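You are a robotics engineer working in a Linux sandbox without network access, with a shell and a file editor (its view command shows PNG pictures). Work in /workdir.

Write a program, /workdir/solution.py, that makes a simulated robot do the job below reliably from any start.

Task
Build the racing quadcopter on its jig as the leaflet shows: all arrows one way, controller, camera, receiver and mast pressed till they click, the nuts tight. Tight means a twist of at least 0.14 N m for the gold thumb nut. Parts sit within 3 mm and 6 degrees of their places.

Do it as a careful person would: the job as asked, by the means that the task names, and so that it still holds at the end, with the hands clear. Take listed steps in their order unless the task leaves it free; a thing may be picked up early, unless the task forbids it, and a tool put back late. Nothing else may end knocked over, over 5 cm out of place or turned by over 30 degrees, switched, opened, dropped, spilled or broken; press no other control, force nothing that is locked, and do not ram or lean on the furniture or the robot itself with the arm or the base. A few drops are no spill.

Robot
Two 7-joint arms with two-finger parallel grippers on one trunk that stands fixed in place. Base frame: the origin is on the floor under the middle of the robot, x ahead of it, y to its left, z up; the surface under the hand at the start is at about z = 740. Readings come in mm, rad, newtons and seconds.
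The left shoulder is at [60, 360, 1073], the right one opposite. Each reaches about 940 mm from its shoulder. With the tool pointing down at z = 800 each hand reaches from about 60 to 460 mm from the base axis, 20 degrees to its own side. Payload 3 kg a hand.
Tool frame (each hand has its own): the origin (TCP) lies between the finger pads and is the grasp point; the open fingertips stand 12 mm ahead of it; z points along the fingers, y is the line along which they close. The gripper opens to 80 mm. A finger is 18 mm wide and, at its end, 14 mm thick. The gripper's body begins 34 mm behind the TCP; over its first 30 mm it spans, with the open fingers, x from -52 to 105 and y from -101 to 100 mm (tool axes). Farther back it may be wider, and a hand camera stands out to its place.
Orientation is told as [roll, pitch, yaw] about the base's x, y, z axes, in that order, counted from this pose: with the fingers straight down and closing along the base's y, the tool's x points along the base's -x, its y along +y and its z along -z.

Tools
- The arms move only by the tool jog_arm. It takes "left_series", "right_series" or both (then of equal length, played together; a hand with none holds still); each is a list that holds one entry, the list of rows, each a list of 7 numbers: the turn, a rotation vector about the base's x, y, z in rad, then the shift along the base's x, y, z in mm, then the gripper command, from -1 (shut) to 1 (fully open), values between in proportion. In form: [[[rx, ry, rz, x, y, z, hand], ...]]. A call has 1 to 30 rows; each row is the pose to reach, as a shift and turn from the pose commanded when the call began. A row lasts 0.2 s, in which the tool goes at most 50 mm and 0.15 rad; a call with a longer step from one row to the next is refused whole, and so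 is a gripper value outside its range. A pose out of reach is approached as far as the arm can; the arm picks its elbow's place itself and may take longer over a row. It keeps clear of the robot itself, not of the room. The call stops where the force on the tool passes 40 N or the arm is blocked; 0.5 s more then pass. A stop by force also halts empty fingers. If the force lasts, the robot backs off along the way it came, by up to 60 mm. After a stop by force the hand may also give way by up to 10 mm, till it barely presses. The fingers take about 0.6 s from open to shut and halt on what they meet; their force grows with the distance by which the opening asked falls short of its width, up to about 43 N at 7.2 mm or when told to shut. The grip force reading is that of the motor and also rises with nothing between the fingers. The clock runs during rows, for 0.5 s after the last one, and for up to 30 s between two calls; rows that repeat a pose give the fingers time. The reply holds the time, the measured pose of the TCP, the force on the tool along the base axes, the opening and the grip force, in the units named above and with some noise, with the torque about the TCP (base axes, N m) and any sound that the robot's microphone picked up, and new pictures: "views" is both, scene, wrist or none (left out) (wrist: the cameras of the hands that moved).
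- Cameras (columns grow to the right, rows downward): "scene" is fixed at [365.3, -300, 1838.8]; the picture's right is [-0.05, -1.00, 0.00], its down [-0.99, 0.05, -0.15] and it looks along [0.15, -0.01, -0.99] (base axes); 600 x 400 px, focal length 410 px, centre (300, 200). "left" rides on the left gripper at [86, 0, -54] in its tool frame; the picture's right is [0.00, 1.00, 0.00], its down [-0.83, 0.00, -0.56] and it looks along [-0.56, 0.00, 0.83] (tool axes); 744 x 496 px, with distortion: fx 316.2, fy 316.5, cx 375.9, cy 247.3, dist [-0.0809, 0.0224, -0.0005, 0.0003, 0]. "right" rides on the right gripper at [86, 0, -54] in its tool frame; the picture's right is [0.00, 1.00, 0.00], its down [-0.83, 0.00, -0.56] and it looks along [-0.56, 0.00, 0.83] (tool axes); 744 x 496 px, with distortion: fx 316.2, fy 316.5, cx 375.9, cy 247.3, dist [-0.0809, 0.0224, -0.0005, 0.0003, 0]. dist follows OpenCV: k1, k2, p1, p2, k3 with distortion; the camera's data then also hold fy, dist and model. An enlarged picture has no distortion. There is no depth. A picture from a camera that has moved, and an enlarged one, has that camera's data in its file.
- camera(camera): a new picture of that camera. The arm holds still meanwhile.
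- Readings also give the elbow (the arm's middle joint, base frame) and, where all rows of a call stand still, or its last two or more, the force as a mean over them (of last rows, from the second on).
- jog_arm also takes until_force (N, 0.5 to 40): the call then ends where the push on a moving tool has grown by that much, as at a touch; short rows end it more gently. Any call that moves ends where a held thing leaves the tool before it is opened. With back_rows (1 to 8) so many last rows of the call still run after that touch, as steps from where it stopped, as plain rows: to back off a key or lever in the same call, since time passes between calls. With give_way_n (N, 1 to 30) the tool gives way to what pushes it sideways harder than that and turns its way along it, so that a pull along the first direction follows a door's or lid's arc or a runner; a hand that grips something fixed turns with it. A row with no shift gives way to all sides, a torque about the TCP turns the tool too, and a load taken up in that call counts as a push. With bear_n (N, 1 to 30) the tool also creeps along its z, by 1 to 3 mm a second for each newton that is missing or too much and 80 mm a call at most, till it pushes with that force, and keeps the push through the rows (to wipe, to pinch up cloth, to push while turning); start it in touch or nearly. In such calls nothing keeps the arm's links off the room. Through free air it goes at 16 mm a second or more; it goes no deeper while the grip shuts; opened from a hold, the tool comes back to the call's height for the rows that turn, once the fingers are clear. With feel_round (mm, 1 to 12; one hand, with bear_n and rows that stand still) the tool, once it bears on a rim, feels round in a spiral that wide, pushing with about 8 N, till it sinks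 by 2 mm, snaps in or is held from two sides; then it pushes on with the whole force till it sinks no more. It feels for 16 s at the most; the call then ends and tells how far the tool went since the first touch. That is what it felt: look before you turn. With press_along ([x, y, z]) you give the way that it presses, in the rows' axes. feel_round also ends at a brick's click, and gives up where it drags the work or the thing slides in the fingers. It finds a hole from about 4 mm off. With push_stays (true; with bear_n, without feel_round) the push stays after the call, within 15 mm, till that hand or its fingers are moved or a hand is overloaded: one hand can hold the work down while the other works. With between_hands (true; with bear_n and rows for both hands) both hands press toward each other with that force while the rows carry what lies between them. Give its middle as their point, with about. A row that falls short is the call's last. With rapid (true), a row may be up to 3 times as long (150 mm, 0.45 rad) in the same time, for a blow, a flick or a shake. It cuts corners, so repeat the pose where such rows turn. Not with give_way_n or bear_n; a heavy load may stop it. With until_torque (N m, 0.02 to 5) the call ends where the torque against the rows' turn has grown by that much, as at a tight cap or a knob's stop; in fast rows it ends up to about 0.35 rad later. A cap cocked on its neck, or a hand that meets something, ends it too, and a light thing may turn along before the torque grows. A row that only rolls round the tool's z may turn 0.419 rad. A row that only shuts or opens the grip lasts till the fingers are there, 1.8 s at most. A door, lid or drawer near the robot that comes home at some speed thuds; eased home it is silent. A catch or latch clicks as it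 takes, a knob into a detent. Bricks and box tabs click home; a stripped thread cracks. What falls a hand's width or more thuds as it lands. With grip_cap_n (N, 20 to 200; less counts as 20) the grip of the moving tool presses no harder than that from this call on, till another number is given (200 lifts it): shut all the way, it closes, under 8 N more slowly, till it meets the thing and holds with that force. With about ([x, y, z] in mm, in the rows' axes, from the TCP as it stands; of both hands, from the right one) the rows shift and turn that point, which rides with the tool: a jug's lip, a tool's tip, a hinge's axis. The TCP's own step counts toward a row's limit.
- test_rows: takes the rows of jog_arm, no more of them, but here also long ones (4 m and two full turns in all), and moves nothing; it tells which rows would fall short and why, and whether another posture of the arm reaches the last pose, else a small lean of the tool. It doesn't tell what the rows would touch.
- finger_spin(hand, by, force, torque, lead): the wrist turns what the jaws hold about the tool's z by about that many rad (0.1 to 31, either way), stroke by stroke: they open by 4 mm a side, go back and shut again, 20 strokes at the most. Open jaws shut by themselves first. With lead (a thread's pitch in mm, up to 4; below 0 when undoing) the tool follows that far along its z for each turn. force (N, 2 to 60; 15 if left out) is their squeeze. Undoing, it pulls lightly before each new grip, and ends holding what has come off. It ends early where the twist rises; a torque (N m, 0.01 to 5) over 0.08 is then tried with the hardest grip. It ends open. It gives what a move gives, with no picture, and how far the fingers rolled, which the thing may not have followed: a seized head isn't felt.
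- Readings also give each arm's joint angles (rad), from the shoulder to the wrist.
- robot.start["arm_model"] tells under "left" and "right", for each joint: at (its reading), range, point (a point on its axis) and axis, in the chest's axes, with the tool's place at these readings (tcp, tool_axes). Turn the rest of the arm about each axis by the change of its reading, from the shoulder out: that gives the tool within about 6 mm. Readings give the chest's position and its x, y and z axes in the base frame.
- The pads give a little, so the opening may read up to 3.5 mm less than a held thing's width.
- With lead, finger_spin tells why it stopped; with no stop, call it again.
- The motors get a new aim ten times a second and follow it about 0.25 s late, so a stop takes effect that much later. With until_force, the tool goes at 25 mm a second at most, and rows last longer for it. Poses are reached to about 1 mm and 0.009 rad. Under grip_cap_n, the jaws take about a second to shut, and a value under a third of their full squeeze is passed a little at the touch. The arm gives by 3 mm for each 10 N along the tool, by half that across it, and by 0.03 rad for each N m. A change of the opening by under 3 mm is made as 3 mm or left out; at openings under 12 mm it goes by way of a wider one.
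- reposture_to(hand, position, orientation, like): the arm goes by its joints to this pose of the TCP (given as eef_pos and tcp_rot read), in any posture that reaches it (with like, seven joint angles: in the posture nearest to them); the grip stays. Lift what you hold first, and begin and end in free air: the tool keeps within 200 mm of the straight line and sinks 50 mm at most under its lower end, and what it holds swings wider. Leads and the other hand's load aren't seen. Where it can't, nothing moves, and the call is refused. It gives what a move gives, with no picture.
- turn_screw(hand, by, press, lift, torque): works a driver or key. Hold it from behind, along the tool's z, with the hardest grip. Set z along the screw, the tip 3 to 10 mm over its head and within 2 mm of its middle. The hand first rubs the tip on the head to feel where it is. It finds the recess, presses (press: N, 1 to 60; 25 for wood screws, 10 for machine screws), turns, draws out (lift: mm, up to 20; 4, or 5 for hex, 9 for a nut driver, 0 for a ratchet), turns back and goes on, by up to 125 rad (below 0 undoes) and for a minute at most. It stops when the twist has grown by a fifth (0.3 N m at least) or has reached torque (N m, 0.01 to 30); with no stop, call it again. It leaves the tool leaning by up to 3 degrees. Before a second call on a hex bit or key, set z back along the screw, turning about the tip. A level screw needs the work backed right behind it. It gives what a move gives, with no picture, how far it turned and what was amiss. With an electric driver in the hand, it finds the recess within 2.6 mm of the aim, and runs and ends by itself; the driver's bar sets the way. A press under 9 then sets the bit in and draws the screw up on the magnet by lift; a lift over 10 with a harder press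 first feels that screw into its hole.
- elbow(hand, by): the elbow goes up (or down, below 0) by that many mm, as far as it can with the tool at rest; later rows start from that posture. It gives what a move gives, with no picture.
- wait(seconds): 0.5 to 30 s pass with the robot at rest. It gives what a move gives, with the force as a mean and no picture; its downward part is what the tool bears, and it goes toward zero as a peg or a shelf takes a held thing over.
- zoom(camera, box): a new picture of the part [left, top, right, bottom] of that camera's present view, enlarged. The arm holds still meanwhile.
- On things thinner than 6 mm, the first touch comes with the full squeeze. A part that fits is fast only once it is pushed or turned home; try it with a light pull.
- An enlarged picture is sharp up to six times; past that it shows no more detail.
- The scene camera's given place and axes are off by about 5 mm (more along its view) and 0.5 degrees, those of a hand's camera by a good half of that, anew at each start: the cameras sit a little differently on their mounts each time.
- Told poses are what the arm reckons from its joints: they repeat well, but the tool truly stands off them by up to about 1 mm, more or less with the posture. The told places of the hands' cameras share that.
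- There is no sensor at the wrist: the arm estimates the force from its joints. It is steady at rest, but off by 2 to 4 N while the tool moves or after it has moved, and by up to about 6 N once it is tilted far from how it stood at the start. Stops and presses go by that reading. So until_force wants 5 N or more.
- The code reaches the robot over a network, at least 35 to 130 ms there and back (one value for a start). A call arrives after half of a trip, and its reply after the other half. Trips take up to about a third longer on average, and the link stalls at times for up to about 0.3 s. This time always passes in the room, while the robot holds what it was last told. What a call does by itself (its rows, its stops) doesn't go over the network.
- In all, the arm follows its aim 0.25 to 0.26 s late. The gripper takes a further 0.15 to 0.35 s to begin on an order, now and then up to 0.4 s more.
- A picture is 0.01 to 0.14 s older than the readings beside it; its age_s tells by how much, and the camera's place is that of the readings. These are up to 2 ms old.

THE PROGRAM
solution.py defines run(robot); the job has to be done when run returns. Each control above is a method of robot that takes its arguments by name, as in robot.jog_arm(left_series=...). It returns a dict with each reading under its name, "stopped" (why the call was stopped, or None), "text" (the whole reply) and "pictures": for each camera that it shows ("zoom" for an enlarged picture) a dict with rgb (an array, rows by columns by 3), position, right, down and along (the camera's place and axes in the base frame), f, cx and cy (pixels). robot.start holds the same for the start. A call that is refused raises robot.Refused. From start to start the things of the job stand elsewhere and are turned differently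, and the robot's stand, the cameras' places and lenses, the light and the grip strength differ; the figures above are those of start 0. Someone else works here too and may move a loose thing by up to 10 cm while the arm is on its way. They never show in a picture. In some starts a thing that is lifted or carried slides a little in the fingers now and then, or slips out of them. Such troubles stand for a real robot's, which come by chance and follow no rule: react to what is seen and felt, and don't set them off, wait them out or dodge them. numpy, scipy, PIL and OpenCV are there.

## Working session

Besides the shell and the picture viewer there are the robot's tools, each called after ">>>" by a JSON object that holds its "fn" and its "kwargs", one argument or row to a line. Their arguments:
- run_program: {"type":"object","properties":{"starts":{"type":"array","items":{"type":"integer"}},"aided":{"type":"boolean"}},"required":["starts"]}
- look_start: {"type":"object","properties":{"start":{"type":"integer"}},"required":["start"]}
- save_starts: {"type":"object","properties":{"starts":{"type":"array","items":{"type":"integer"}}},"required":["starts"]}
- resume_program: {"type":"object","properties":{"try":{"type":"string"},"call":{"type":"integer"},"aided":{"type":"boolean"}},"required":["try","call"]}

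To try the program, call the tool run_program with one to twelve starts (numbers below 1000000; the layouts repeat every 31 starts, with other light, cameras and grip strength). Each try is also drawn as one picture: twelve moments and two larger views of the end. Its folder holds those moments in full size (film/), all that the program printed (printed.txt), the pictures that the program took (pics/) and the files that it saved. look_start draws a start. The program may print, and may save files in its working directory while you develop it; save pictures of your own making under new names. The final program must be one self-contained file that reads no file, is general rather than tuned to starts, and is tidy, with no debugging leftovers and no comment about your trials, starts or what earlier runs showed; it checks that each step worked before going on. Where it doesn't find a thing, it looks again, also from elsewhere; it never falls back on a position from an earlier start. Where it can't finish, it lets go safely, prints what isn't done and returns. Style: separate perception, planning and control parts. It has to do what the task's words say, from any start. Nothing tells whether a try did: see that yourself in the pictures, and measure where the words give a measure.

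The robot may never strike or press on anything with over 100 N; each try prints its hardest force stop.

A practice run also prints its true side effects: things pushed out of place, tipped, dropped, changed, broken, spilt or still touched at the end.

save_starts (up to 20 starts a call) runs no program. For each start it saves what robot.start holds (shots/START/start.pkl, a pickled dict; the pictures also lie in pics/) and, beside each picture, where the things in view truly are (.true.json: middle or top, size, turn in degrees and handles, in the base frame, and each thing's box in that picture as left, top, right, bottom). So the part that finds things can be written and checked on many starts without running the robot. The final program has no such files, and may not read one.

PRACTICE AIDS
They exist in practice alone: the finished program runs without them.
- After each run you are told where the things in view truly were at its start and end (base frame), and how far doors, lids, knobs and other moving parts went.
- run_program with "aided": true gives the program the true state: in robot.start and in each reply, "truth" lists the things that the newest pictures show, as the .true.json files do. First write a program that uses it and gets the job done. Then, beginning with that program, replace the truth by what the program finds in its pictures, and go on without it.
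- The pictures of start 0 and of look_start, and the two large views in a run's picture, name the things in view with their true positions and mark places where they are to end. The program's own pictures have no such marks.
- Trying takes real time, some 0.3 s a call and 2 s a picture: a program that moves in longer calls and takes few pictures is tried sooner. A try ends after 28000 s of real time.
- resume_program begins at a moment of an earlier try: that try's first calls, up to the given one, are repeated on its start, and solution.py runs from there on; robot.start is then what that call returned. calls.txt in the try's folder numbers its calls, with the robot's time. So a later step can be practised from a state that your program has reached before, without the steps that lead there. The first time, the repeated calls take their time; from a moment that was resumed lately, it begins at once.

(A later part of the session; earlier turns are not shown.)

View /workdir/tmp/o.png

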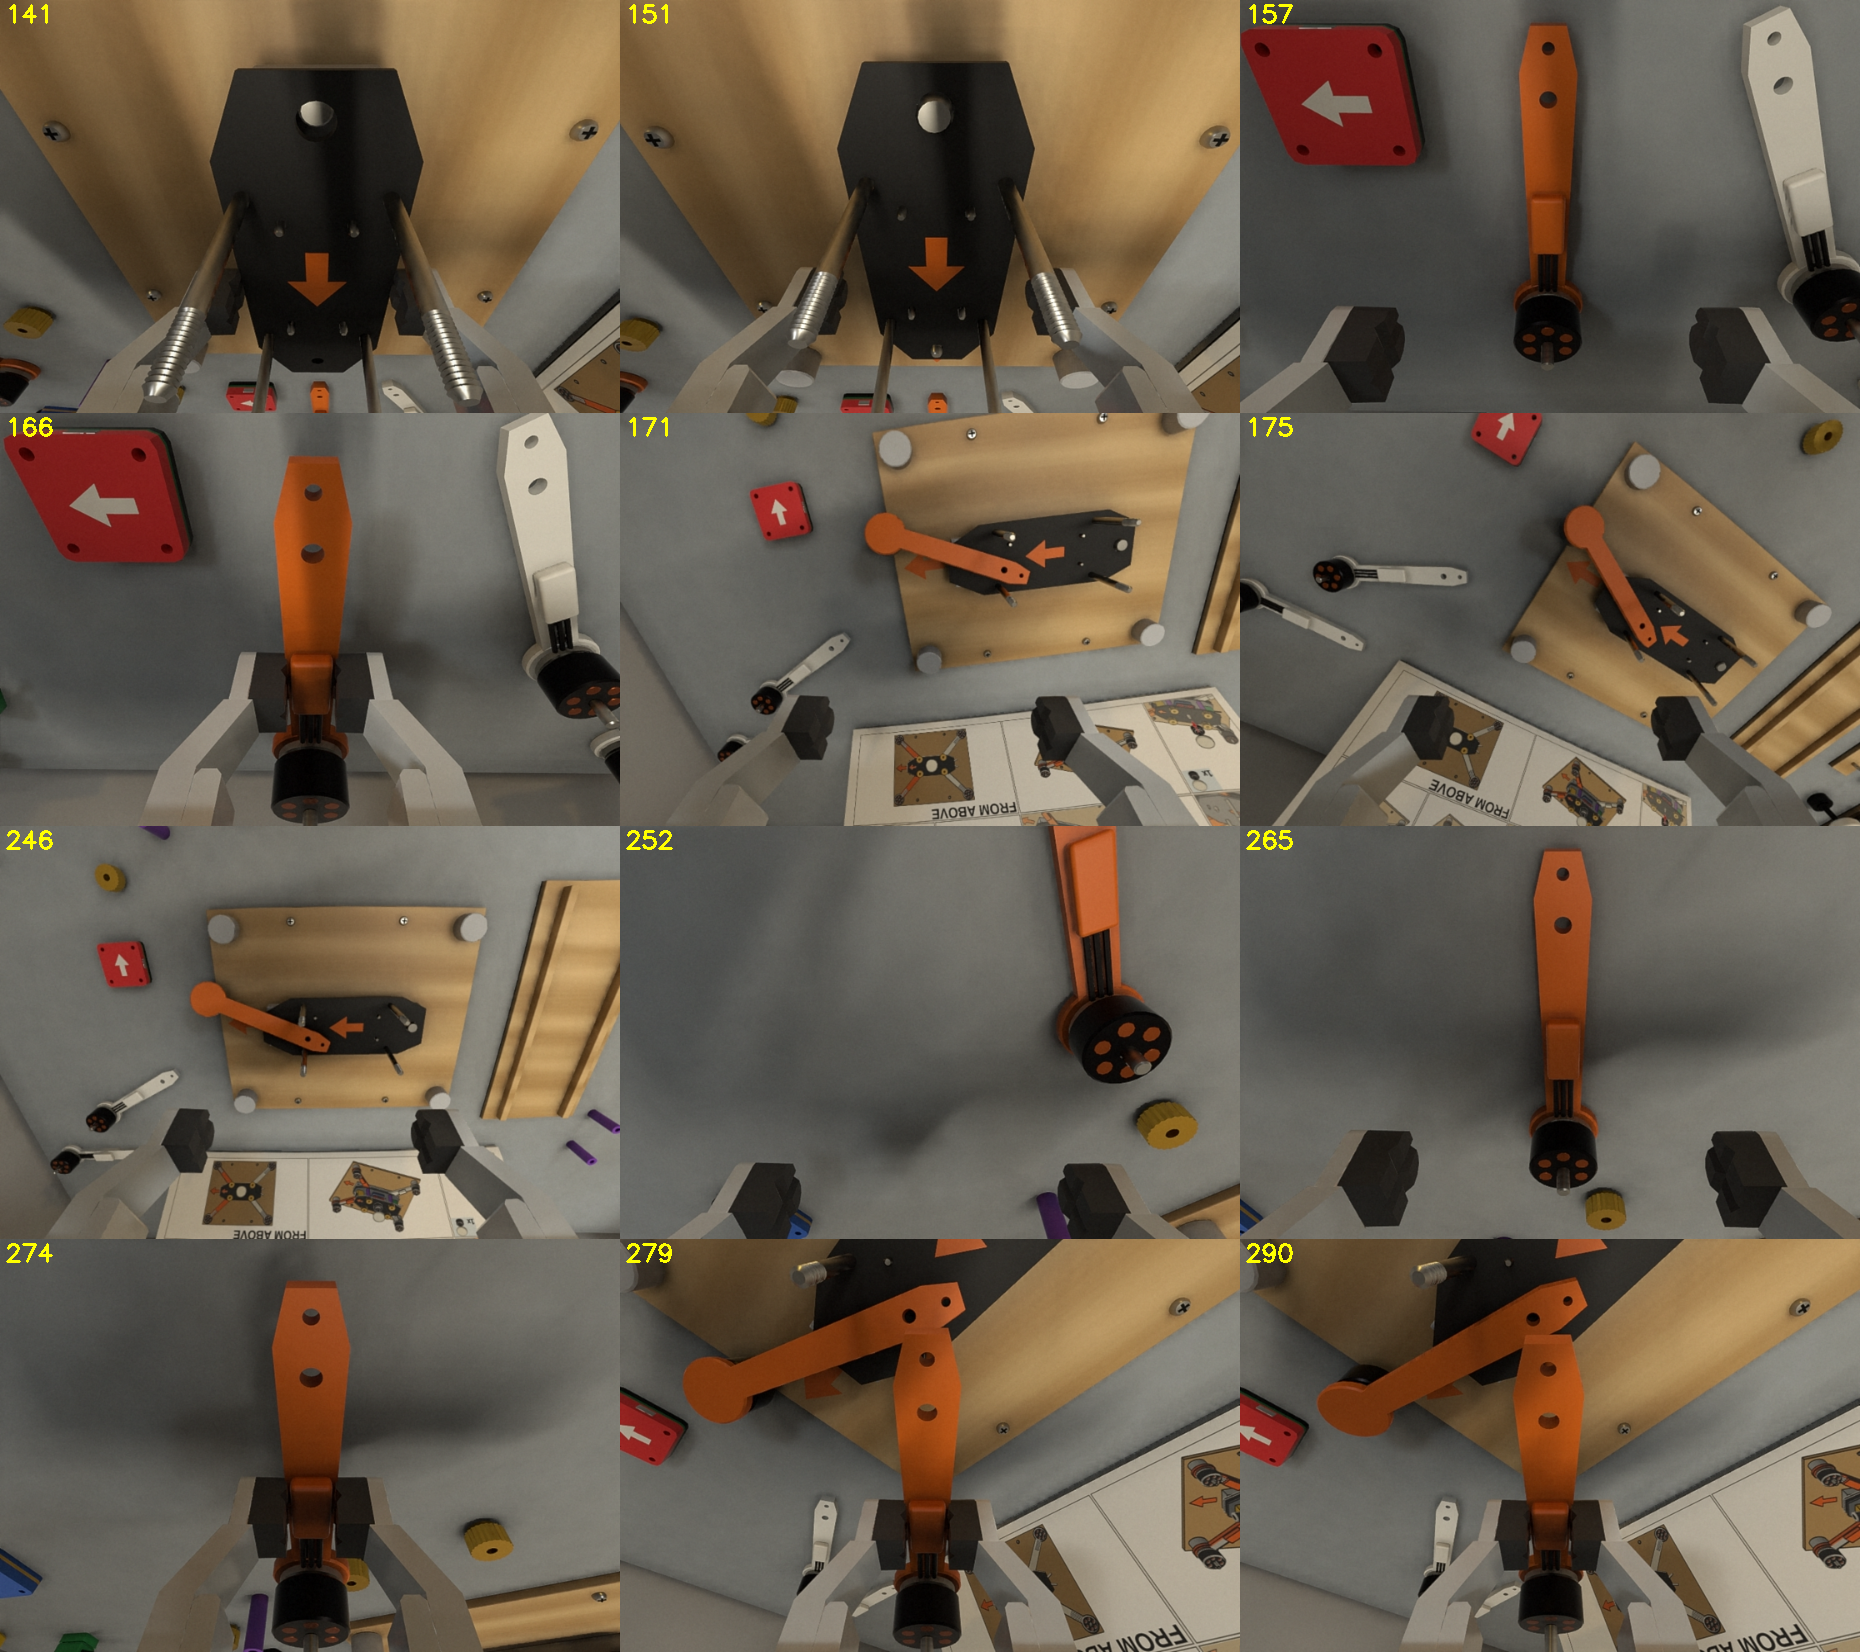

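```bash
cd /workdir; cat src/b_models.py src/c_world.py
```

```text
# =====================================================================================
# The kit. A part's frame has its origin on the underside, x along the arrow and z up.
# =====================================================================================

def arrow(x, length, z):
    half = [(x - length / 2, 0.13 * length), (x, 0.13 * length), (x, 0.35 * length), (x + length / 2, 0)]
    return at_height(mirrored(half), z)


def hole(x, y, radius, z):
    return None, at_height(circle(x, y, radius), z)


def pin(x, y, radius, low, high, bevel, run=None):
    return lathe(x, y, (radius, low), (radius, high - (run or bevel)), (radius - bevel, high))


def four(x, y):
    return [(x, y), (x, -y), (-x, y), (-x, -y)]


def block(half_x, half_y, bevel, low, high):
    half = [(-half_x, half_y - bevel), (bevel - half_x, half_y), (half_x - bevel, half_y), (half_x, half_y - bevel)]
    return prism(mirrored(half), low, high)


def motor_arm(colour):
    """The origin is at the hole for the stud, and the motor lies along x."""
    return Shape([(colour, prism(mirrored([(-21, 5), (-8, 8.5), (84, 7.1)]), 0, 5)),
                  (colour, cylinder(96, 0, 15.5, 0, 5)), (colour, rounded_box(34, 60, -5.8, 5.8, 3, 10, 1.2)),
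                  ("black", box(60, 83, -3.9, 3.9, 4, 6.6)), (None, cylinder(96, 0, 12, 5, 10)),
                  ("black", pin(96, 0, 13.9, 10, 24, 0.8)), (None, pin(96, 0, 2.5, 24, 34, 0.5))],
                 [hole(0, 0, 2.7, 5), hole(-15, 0, 1.75, 5)]
                 + [hole(96 + x, y, 2.55, 24) for x, y in circle(0, 0, 8.5, 6)])


STUDS = four(40, 22)
POSTS = four(15.25, 15.25)
PLATE = prism(mirrored([(-75, 18), (-52, 29), (52, 29), (80, 14)]), 0, 3)
BOARD = mirrored([(-20.5, 16.5), (-19.33, 19.33), (-16.5, 20.5), (16.5, 20.5), (19.33, 19.33), (20.5, 16.5)])
STUD_HOLES = [hole(x, y, 2.8, 3) for x, y in STUDS]
KEY_HOLES = [hole(-5, 0, 2.7, 0), hole(5.5, 0, 1.7, 0)]

SHAPES = {
    "jig": Shape(
        [("wood", box(-124.3, 124.3, -106.3, 106.3, 0, 6)), (None, box(-71.75, 74.65, -19.8, 19.8, 6, 17.6)),
         (None, pin(-63, 0, 4.9, 17.6, 24.9, 0.8)), (None, pin(65.9, 0, 3, 17.6, 24.9, 0.8))]
        + [(None, cylinder(x, y, 11.75, 6, 20.6)) for x, y in four(107.5, 89.6)],
        [("orange", arrow(99.8, 35.8, 6))], spacing=2),
    "rack": Shape(
        [("wood", box(-130, 130, -57.5, 57.5, 0, 5))]
        + [("wood", box(-130, 130, y - 4, y + 4, 5, 15)) for y in (-39.5, 39.5)], spacing=3),
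    "peg strip": Shape(
        [("wood", box(-80, 80, -16, 16, 0, 5.5))] + [(None, cylinder(x, 0, 2.2, 5.5, 16)) for x in (-60, -20, 20, 60)],
        spacing=2),
    "leaflet": Shape(
        [("white", np.array([(x, y, z) for y in (-210, 210) for x, z in ((0, 0), (131, 266.5), (132, 266), (1, 0))])),
         (None, np.array([(x, y, z) for y in (-209, 209) for x, z in ((2, 0), (62, 120), (165, 0))]))], spacing=5),
    "bottom plate": Shape(
        [("black", PLATE)] + [(None, pin(x, y, 2.5, 3, 52.4, 1, 1.2)) for x, y in STUDS]
        + [(None, pin(x, y, 1.4, 3, 7.6, 0.5)) for x, y in four(29.39, 11.39)],
        [("orange", arrow(0, 32.2, 3.15)), hole(-63, 0, 5.25, 3), hole(66, 0, 3.25, 3)]),
    "orange arm": motor_arm("orange"),
    "white arm": motor_arm("white"),
    "deck plate": Shape(
        [("grey", PLATE)] + [(None, pin(x, y, 1.5, 3, 22.4, 0.6, 1.2)) for x, y in POSTS]
        + [(None, pin(x, 0, radius, 3, 8, 0.6)) for x, radius in ((-64, 2.5), (-53.5, 1.5), (56, 2.5), (66.5, 1.5))],
        [("orange", arrow(31, 14.1, 3.1)), ("black", at_height(mirrored([(-11.5, 11.5), (11.5, 11.5)]), 3.2))]
        + STUD_HOLES),
    "power board": Shape(
        [("blue", prism(BOARD, 0, 9)), ("black", rod((-25, -9, 4.5), (-25, 9, 4.5), 4.35))],
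        [("white", arrow(0, 20.1, 9)), ("black", at_height([(-9, -15), (9, -15), (9, -19), (-9, -19)], 9))]
        + [hole(x, y, 1.9, 9) for x, y in POSTS]),
    "controller": Shape(
        [("red", prism(BOARD, 4.3, 10)), ("black", prism(BOARD, 0, 4.3))],
        [("white", arrow(0, 20.1, 10))] + [hole(x, y, 1.9, 10) for x, y in POSTS]),
    "receiver": Shape(
        [("green", rounded_box(-10.9, 10.9, -9.4, 9.4, 6.4, 16, 1.4)), ("green", block(10.7, 9.2, 0.8, 0, 6.4))]
        + [("black", rod((-10.9, 5.2 * side, 11.7), (-26.8, 10.9 * side, 15.4), 1.3)) for side in (1, -1)],
        KEY_HOLES),
    "camera": Shape(
        [("yellow", rounded_box(-11, 11, -9.5, 9.5, 5.5, 24, 2.1)), ("yellow", block(10.9, 9.4, 1.2, 0, 5.5)),
         ("black", apply(shift(0, 0, 14.5) @ turn(0, np.pi / 2, 0), pin(0, 0, 6.9, 11, 20, 1)))], KEY_HOLES),
    "standoff": Shape([("purple", cylinder(0, 0, 6, 0, 30))], [hole(0, 0, 2.9, 30)]),
    "top plate": Shape(
        [("black", PLATE), (None, pin(0, 0, 4, 3, 12.2, 1))], [("orange", arrow(64, 22.2, 3.1))] + STUD_HOLES),
    "nut": Shape([("yellow", cylinder(0, 0, 10.3, 3, 12)), (None, cylinder(0, 0, 7.3, 0, 3))],
                 [hole(0, 0, 2.8, z) for z in (12, 0)] * 3),  # the hole counts thrice, as the knurled rim tells little
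    "mast": Shape(
        [("white", lathe(0, 0, (19, 36), (19, 41), (18.6, 42.5), (17.5, 43.6), (16, 44))),
         ("black", cylinder(0, 0, 14, 0, 9.5)), ("black", cylinder(0, 0, 8.6, 9.5, 12.2)),
         ("black", cylinder(0, 0, 4, 12.2, 36))]),
}


def alike(kind, other_kind):
    return SHAPES[kind].colours[0] == SHAPES[other_kind].colours[0] or "plate" in kind and "plate" in other_kind


ROUND = ("standoff", "nut", "mast")
SIDES = [(0, 1, 0), (0, -1, 0)]
FALLEN = {  # the directions, in a part's frame, that can point down when it does not stand upright
    "bottom plate": [(0, 0, 1), (0, 1, 0.09), (0, -1, 0.09)], "deck plate": [(0, 0.25, 1), (0, -0.25, 1)],
    "top plate": [(0, 0.2, 1), (0, -0.2, 1)], "orange arm": [(-0.07, 1, 0.08), (-0.07, -1, 0.08)],
    "white arm": [(-0.07, 1, 0.08), (-0.07, -1, 0.08)], "power board": [(0, 0, 1), (1, 0, 0)] + SIDES,
    "controller": [(0, 0, 1), (1, 0, 0), (-1, 0, 0)] + SIDES, "receiver": SIDES + [(0, 0, 1), (1, 0, 0)],
    "camera": SIDES + [(0, 0, 1), (-1, 0, 0)], "standoff": [(0, 1, 0)], "nut": [(0, 0, 1), (0, 1, 0)],
    "mast": [(0, 1, -0.14), (0, 0, 1)]}


def grounded(shape, pose):
    """The pose shifted so that the shape touches the level of the origin, with its middle over that."""
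    return shift(*-apply(pose, shape.middle)[:2], -lowest(shape, pose)) @ pose


@functools.cache
def rests(kind):
    """The poses in which a thing can lie on a level top; upright comes first."""
    shape, poses = SHAPES[kind], []
    for down in unit(np.array([-UP] + FALLEN.get(kind, []), float)):
        axis = np.cross(down, -UP)
        axis = unit(axis) if axis.any() else np.array([1.0, 0, 0])
        poses.append(grounded(shape, turn(*axis * np.arccos(-down[2]))))
    return poses


def rest_of(kind, pose):
    """The number of the rest that this pose is nearest to."""
    if kind in ROUND:
        return int(np.argmin([abs(rest[2, 2] - pose[2, 2]) for rest in rests(kind)]))
    return int(np.argmax([rest[2, :3] @ pose[2, :3] for rest in rests(kind)]))


TOOL_DOWN = np.diag([-1.0, 1.0, -1.0, 1.0])
FULLY_OPEN = 80.0


def finger_solids(width):
    """The two fingers, that far apart, in the tool's frame: pads, tips and their slanted stems."""
    side = [(-8.55, -5.3), (8.55, -5.3), (8.55, 9.85), (6.2, 12), (-6.2, 12), (-8.55, 9.85)]
    stem = [(8.55, 8.1, -5.3), (8.55, 15.6, -5.3), (10.6, 25.05, -22.5), (10.6, 17.4, -22.5)]
    finger = [np.array([(x, y, z) for x, z in side for y in faces]) for faces in ((-0.1, 9.45), (9.45, 14.3))]
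    finger.append(np.array([(sign * x, y, z) for sign in (1, -1) for x, y, z in stem]))
    return [apply(turn(z=angle) @ shift(y=width / 2), solid) for angle in (0, np.pi) for solid in finger]


def palm_solids(width):
    """The rest of the hand: the fingers' roots, the body, the box and the camera on it, and the flange."""
    roots = [apply(turn(z=angle) @ shift(y=width / 2), box(-10.6, 10.6, 11, 26, -34, -22.5)) for angle in (0, np.pi)]
    body = np.vstack([box(-21, 21, -101, 101, -36, -34), box(-32, 32, -104, 104, -100, -60)])
    return roots + [body, box(-53, -26, -16, 16, -84, -46), box(26, 106, -22, 22, -85, -58),
                    box(72, 106, -16, 16, -60, -43), cylinder(0, 0, 48, -160, -88)]


@functools.lru_cache(maxsize=8)
def hand_shape(width):
    return Shape([(None, solid) for solid in finger_solids(width) + palm_solids(width)[:3]], spacing=50)


# A seat: where a part belongs in the jig's frame, how far above that its holes meet the pins, and how it is made fast.
Seat = namedtuple("Seat", "kind pose entry fastening", defaults=[None])
ARM_SEATS = [Seat("orange arm" if x > 0 else "white arm", flat(x, y, 21, np.arctan2(np.sign(y), np.sign(x))), 49.4)
             for x, y in STUDS]
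SEATS = ([Seat("bottom plate", shift(z=18), 7)] + ARM_SEATS
         + [Seat("deck plate", shift(z=26), 44.4), Seat("power board", shift(z=30), 18.4),
            Seat("controller", shift(z=39.1), 9.3, "click"), Seat("receiver", shift(-59, 0, 29), 5, "click"),
            Seat("camera", shift(61, 0, 29), 5, "click")]
         + [Seat("standoff", shift(x, y, 29), 41.4) for x, y in STUDS] + [Seat("top plate", shift(z=59), 11.4)]
         + [Seat("nut", shift(x, y, 62), 8.4, "thread") for x, y in STUDS] + [Seat("mast", shift(z=62), 9.2, "click")])
KIT = Counter(seat.kind for seat in SEATS)

# A pinch: a point between two faces, the line across them (None if the part is round there), their distance,
# how far past the point the fingertips should and must reach, and a cost. Those under 1 are firm enough for fitting.
# In a skew pinch the pads do not lie flat on faces, so the part may turn between them.
Pinch = namedtuple("Pinch", "point axis width sink least cost skew", defaults=[False])
ALONG, ACROSS = (1, 0, 0), (0, 1, 0)


def edge_pinches(*places):
    return [Pinch((x, 0, 1.5), ACROSS, 58, 4, 0.8, abs(x) / 40) for x in places]


MOTOR_PINCH = Pinch((96, 0, 17), None, 27.8, 5, 2, 2)
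ARM_PINCHES = [Pinch((46, 0, 2.5), ACROSS, 15.4, 4, 1, 0), Pinch((30, 0, 2.5), ACROSS, 15.8, 4, 1, 0.5),
               Pinch((62, 0, 2.5), ACROSS, 14.9, 4, 1, 0.6), MOTOR_PINCH,
               Pinch((47, 0, 5), (0, 0, 1), 10, 5, 0, 3), Pinch((72, 0, 3.3), (0, 0, 1), 6.6, 5, 0, 3.5)]
BOARD_PINCHES = [Pinch((0, 0, 5), ACROSS, 41, 4, 1, 0), Pinch((0, 0, 5), (0, 0, 1), 10, 5, 1, 2)] + [
    Pinch((0, 0, 5), (1, y, 0), 54.7, 4, 1, 3) for y in (1, -1)]
PINCHES = {
    "bottom plate": edge_pinches(0, 9, -9) + [Pinch((x, 0, 42), ACROSS, 49, 6, 2, 2) for x in (40, -40)]
    + [Pinch((x, y, 40), None, 5, 6, 3, 4) for x, y in STUDS],
    "deck plate": edge_pinches(0, 10, -10, 25, -25) + [Pinch((0, 0, 14), (1, y, 0), 46.1, 5, 2, 3) for y in (1, -1)]
    + [Pinch((0, y, 14), ALONG, 33.5, 5, 2, 2.5) for y in (15.25, -15.25)]
    + [Pinch((x, 0, 14), ACROSS, 33.5, 5, 2, 2.5) for x in (15.25, -15.25)],
    "top plate": edge_pinches(0, 12, -12, 25, -25, 38, -38) + [Pinch((0, 0, 8), None, 8, 4, 2, 2.5)],
    "orange arm": ARM_PINCHES, "white arm": ARM_PINCHES,
    "power board": BOARD_PINCHES + [Pinch((-4.4, 0, 4.5), ALONG, 49.9, 4, 2, 1.5)],
    "controller": BOARD_PINCHES + [Pinch((0, 0, 5), ALONG, 41, 4, 1, 0.2)],
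    "receiver": [Pinch((0, 0, 9), ACROSS, 18.8, 5, 2, 0), Pinch((0, 0, 8), (0, 0, 1), 16, 5, 2, 1)],
    "camera": [Pinch((0, 0, 14.5), ACROSS, 19, 5, 2, 0), Pinch((4.5, 0, 14.5), ALONG, 31, 8, 3, 1),
               Pinch((0, 0, 12), (0, 0, 1), 24, 6, 2, 1)],
    "standoff": [Pinch((0, 0, 24), None, 12, 5, 2.5, 0), Pinch((0, 0, 6), None, 12, 5, 2.5, 1),
                 Pinch((0, 0, 15), (0, 0, 1), 30, 5, 2.5, 1)],
    "nut": [Pinch((0, 0, 7.5), None, 20.2, 5, 2.5, 0), Pinch((0, 0, 6), (0, 0, 1), 12, 5, 2.5, 1)],
    "mast": [Pinch((0, 0, 38.5), None, 38, 6, 2.5, 0), Pinch((0, 0, 5), None, 28, 5, 2.5, 1.5),
             Pinch((0, 0, 22), (0, 0, 1), 44, 5, 2.5, 2)],
}
# =====================================================================================
# The world: what stands where, and how high the hand has to be to clear it
# =====================================================================================

TIGHT, WIDE, ROOMY = 1.2, 4.0, 12.0  # sideways margins: for the fingers, for the rest of the hand, and on the way
Load = namedtuple("Load", "thing hold pinch")  # a part in the hand, its pose in the tool's frame, and where it is held


def looked_up(first, heights, places, pitch=1.0):
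    """The heights of a grid with an empty border, at these places."""
    rows, columns = (np.clip(places[..., k] / pitch - first[k] + 0.5, 0, heights.shape[k] - 1).astype(np.intp)
                     for k in (0, 1))
    return heights[rows, columns]


class Thing:
    """Something on the table; doubt is how far off (mm) its pose may be."""

    def __init__(self, kind, pose, doubt):
        self.kind, self.shape, self.seat = kind, SHAPES[kind], None
        self.put(pose, doubt)

    def put(self, pose, doubt):
        self.pose, self.doubt, self.reliefs = pose, doubt, {}
        self.middle, corners = apply(pose, self.shape.middle), apply(pose, self.shape.corners)
        self.low, self.high = corners.min(0), corners.max(0)
        self.bounds = np.array([self.low - [doubt + 1, doubt + 1, 1e3], self.high + [doubt + 1, doubt + 1, 30]])

    @property
    def body(self):
        return self.shape, self.pose

    def heights(self, places, margin):
        """How high the thing reaches within that margin of each place; 0 where it is farther off."""
        if not self.reliefs:
            first, top, _, _ = self.shape.relief(self.pose)
            self.reliefs[0] = first, np.maximum(top, 0)
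        grow = round(margin + self.doubt) if margin else 0
        if grow not in self.reliefs:
            first, top = self.reliefs[0]
            disc = cv2.getStructuringElement(cv2.MORPH_ELLIPSE, (2 * grow + 1,) * 2)
            self.reliefs[grow] = first - grow, cv2.dilate(np.pad(top, grow), disc)
        return looked_up(*self.reliefs[grow], places)

    def hides(self, point, eye):
        back = inverse(self.pose)
        return self.shape.hides(apply(back, [point]), apply(back, eye), 8)[0]

    def reaches_over(self, other):
        return other.heights(apply(self.pose, part_points(self.kind)), 0).astype(bool).mean() > 0.05

    def lies_on(self, other):
        if (self.low[:2] > other.high[:2]).any() or (self.high[:2] < other.low[:2]).any():
            return False
        first, _, owner, foot = self.shape.relief(self.pose)
        below = other.heights(np.argwhere(owner >= 0) + first, 0)
        gaps = (foot[owner >= 0] - below)[below > 0]
        return len(gaps) > 8 and np.median(gaps) > -2.5


class World:
    def __init__(self, level):
        self.level, self.things, self.walls, self.jig = level, [], [], None
        self.hints, self.misses, self.random = [], [], np.random.default_rng(0)
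        self.clutter = np.zeros(2), np.zeros((1, 1), np.float32), 1.0

    def loose(self, *kinds):
        return [thing for thing in self.things if thing.kind in (kinds or KIT) and not thing.seat]

    def fixed(self):
        return [thing for thing in self.things if thing.kind not in KIT or thing.seat]

    def others(self, *left_out):
        return [thing for thing in self.things if thing not in left_out]

    def missing(self, kind):
        return KIT[kind] - sum(thing.kind == kind for thing in self.things)

    def mistakable(self, kind):
        """The parts that may pass for one of this kind: the loose ones, and the seated ones of its colour."""
        return [thing for thing in self.things if thing.kind in KIT and (not thing.seat or alike(thing.kind, kind))]

    def misses_at(self, thing, pinch):
        """How often a pinch of this sort has failed on a part where it lies now."""
        return sum((kind, other.axis, other.width) == (thing.kind, pinch.axis, pinch.width)
                   and norm(place - thing.middle) < 25 for kind, other, place in self.misses)

    def in_work_area(self, place):
        x, y, _ = place - self.jig.middle
        within_walls = all(place @ out < distance for out, distance in self.walls)
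        return within_walls and place[0] > 245 and x < 420 and abs(y) < 560

    def occupant(self, seat):
        return next((thing for thing in self.things if thing.seat is seat), None)

    def open_seats(self, *kinds):
        return [seat for seat in SEATS if seat.kind in (kinds or KIT) and not self.occupant(seat)]

    def finished_build(self):
        return [Thing(seat.kind, self.jig.pose @ seat.pose, 0.0) for seat in SEATS]

    def to_come(self, seat):
        """The parts that will be built in between now and this seat's turn."""
        earlier = itertools.takewhile(lambda pair: pair[0] is not seat, zip(SEATS, self.finished_build))
        return [thing for other, thing in earlier if not self.occupant(other)]

    def heights(self, places, margin, things):
        """How high the table, the walls or these things reach within that margin of each place."""
        heights = np.full(places.shape[:-1], self.level, np.float32)
        low, high = places.min(-2), places.max(-2)
        bounds = np.array([thing.bounds for thing in things]).reshape(-1, 2, 3)[..., :places.shape[-1]]
        nears = ((bounds[:, 0] - margin < high[..., None, :]) & (bounds[:, 1] + margin > low[..., None, :])).all(-1).T
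        for thing, near in itertools.compress(zip(things, nears), nears.any(tuple(range(1, nears.ndim)))):
            heights[near] = np.maximum(heights[near], thing.heights(places[..., :2][near], margin))
        for (x, y, _), distance in self.walls:
            if np.maximum(low[..., :2] * (x, y), high[..., :2] * (x, y)).sum(-1).max() > distance - margin:
                heights[x * places[..., 0] + y * places[..., 1] > distance - margin] = 1e4
        return heights

    def rise(self, points, margin, things):
        """How far each set of points has to go up to be over all that is within the margin; far below zero, a bound."""
        return np.maximum((self.heights(points, margin, things) - points[..., 2]).max(-1), -30)

    def clutter_at(self, places):
        """How high something that is no known thing may reach at each place."""
        first, heights, pitch = self.clutter
        return self.level + looked_up(first, heights, places, pitch)


def skin_of(solids, spacing):
    """Points over the outside of these solids."""
    points = np.vstack([solid.skin(spacing) for solid in solids])
    return points[np.min([solid.gaps(points) for solid in solids], axis=0) > -1]


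@functools.cache
def part_points(kind):
    return skin_of(SHAPES[kind].solids, 3.5)


PAD = box(-9, 9, 0, 14.3, -5.3, 12)
FINGER_POINTS = skin_of([Solid(corners) for corners in (PAD, finger_solids(0)[2], palm_solids(0)[0])], 2.6)
PALM_POINTS = skin_of([Solid(corners) for corners in palm_solids(0)[2:]], 8.0)
PALM_POINTS = PALM_POINTS[(PALM_POINTS[:, 2] > -99) | (norm(PALM_POINTS[:, :2]) > 45)]


def finger_points(width):
    one = FINGER_POINTS + [0, width / 2, 0]
    return np.vstack([one, one * [-1, -1, 1]])


def finger_rise(world, poses, width, things, margin=TIGHT):
    return world.rise(placed(poses, finger_points(width)), margin, things) + 0.3


def palm_rise(world, poses, things, margin=WIDE):
    return world.rise(placed(poses, PALM_POINTS), margin, things) + 2.5


def hand_rise(world, poses, width, things, margin=TIGHT):
    return np.maximum(finger_rise(world, poses, width, things, margin), palm_rise(world, poses, things))
```

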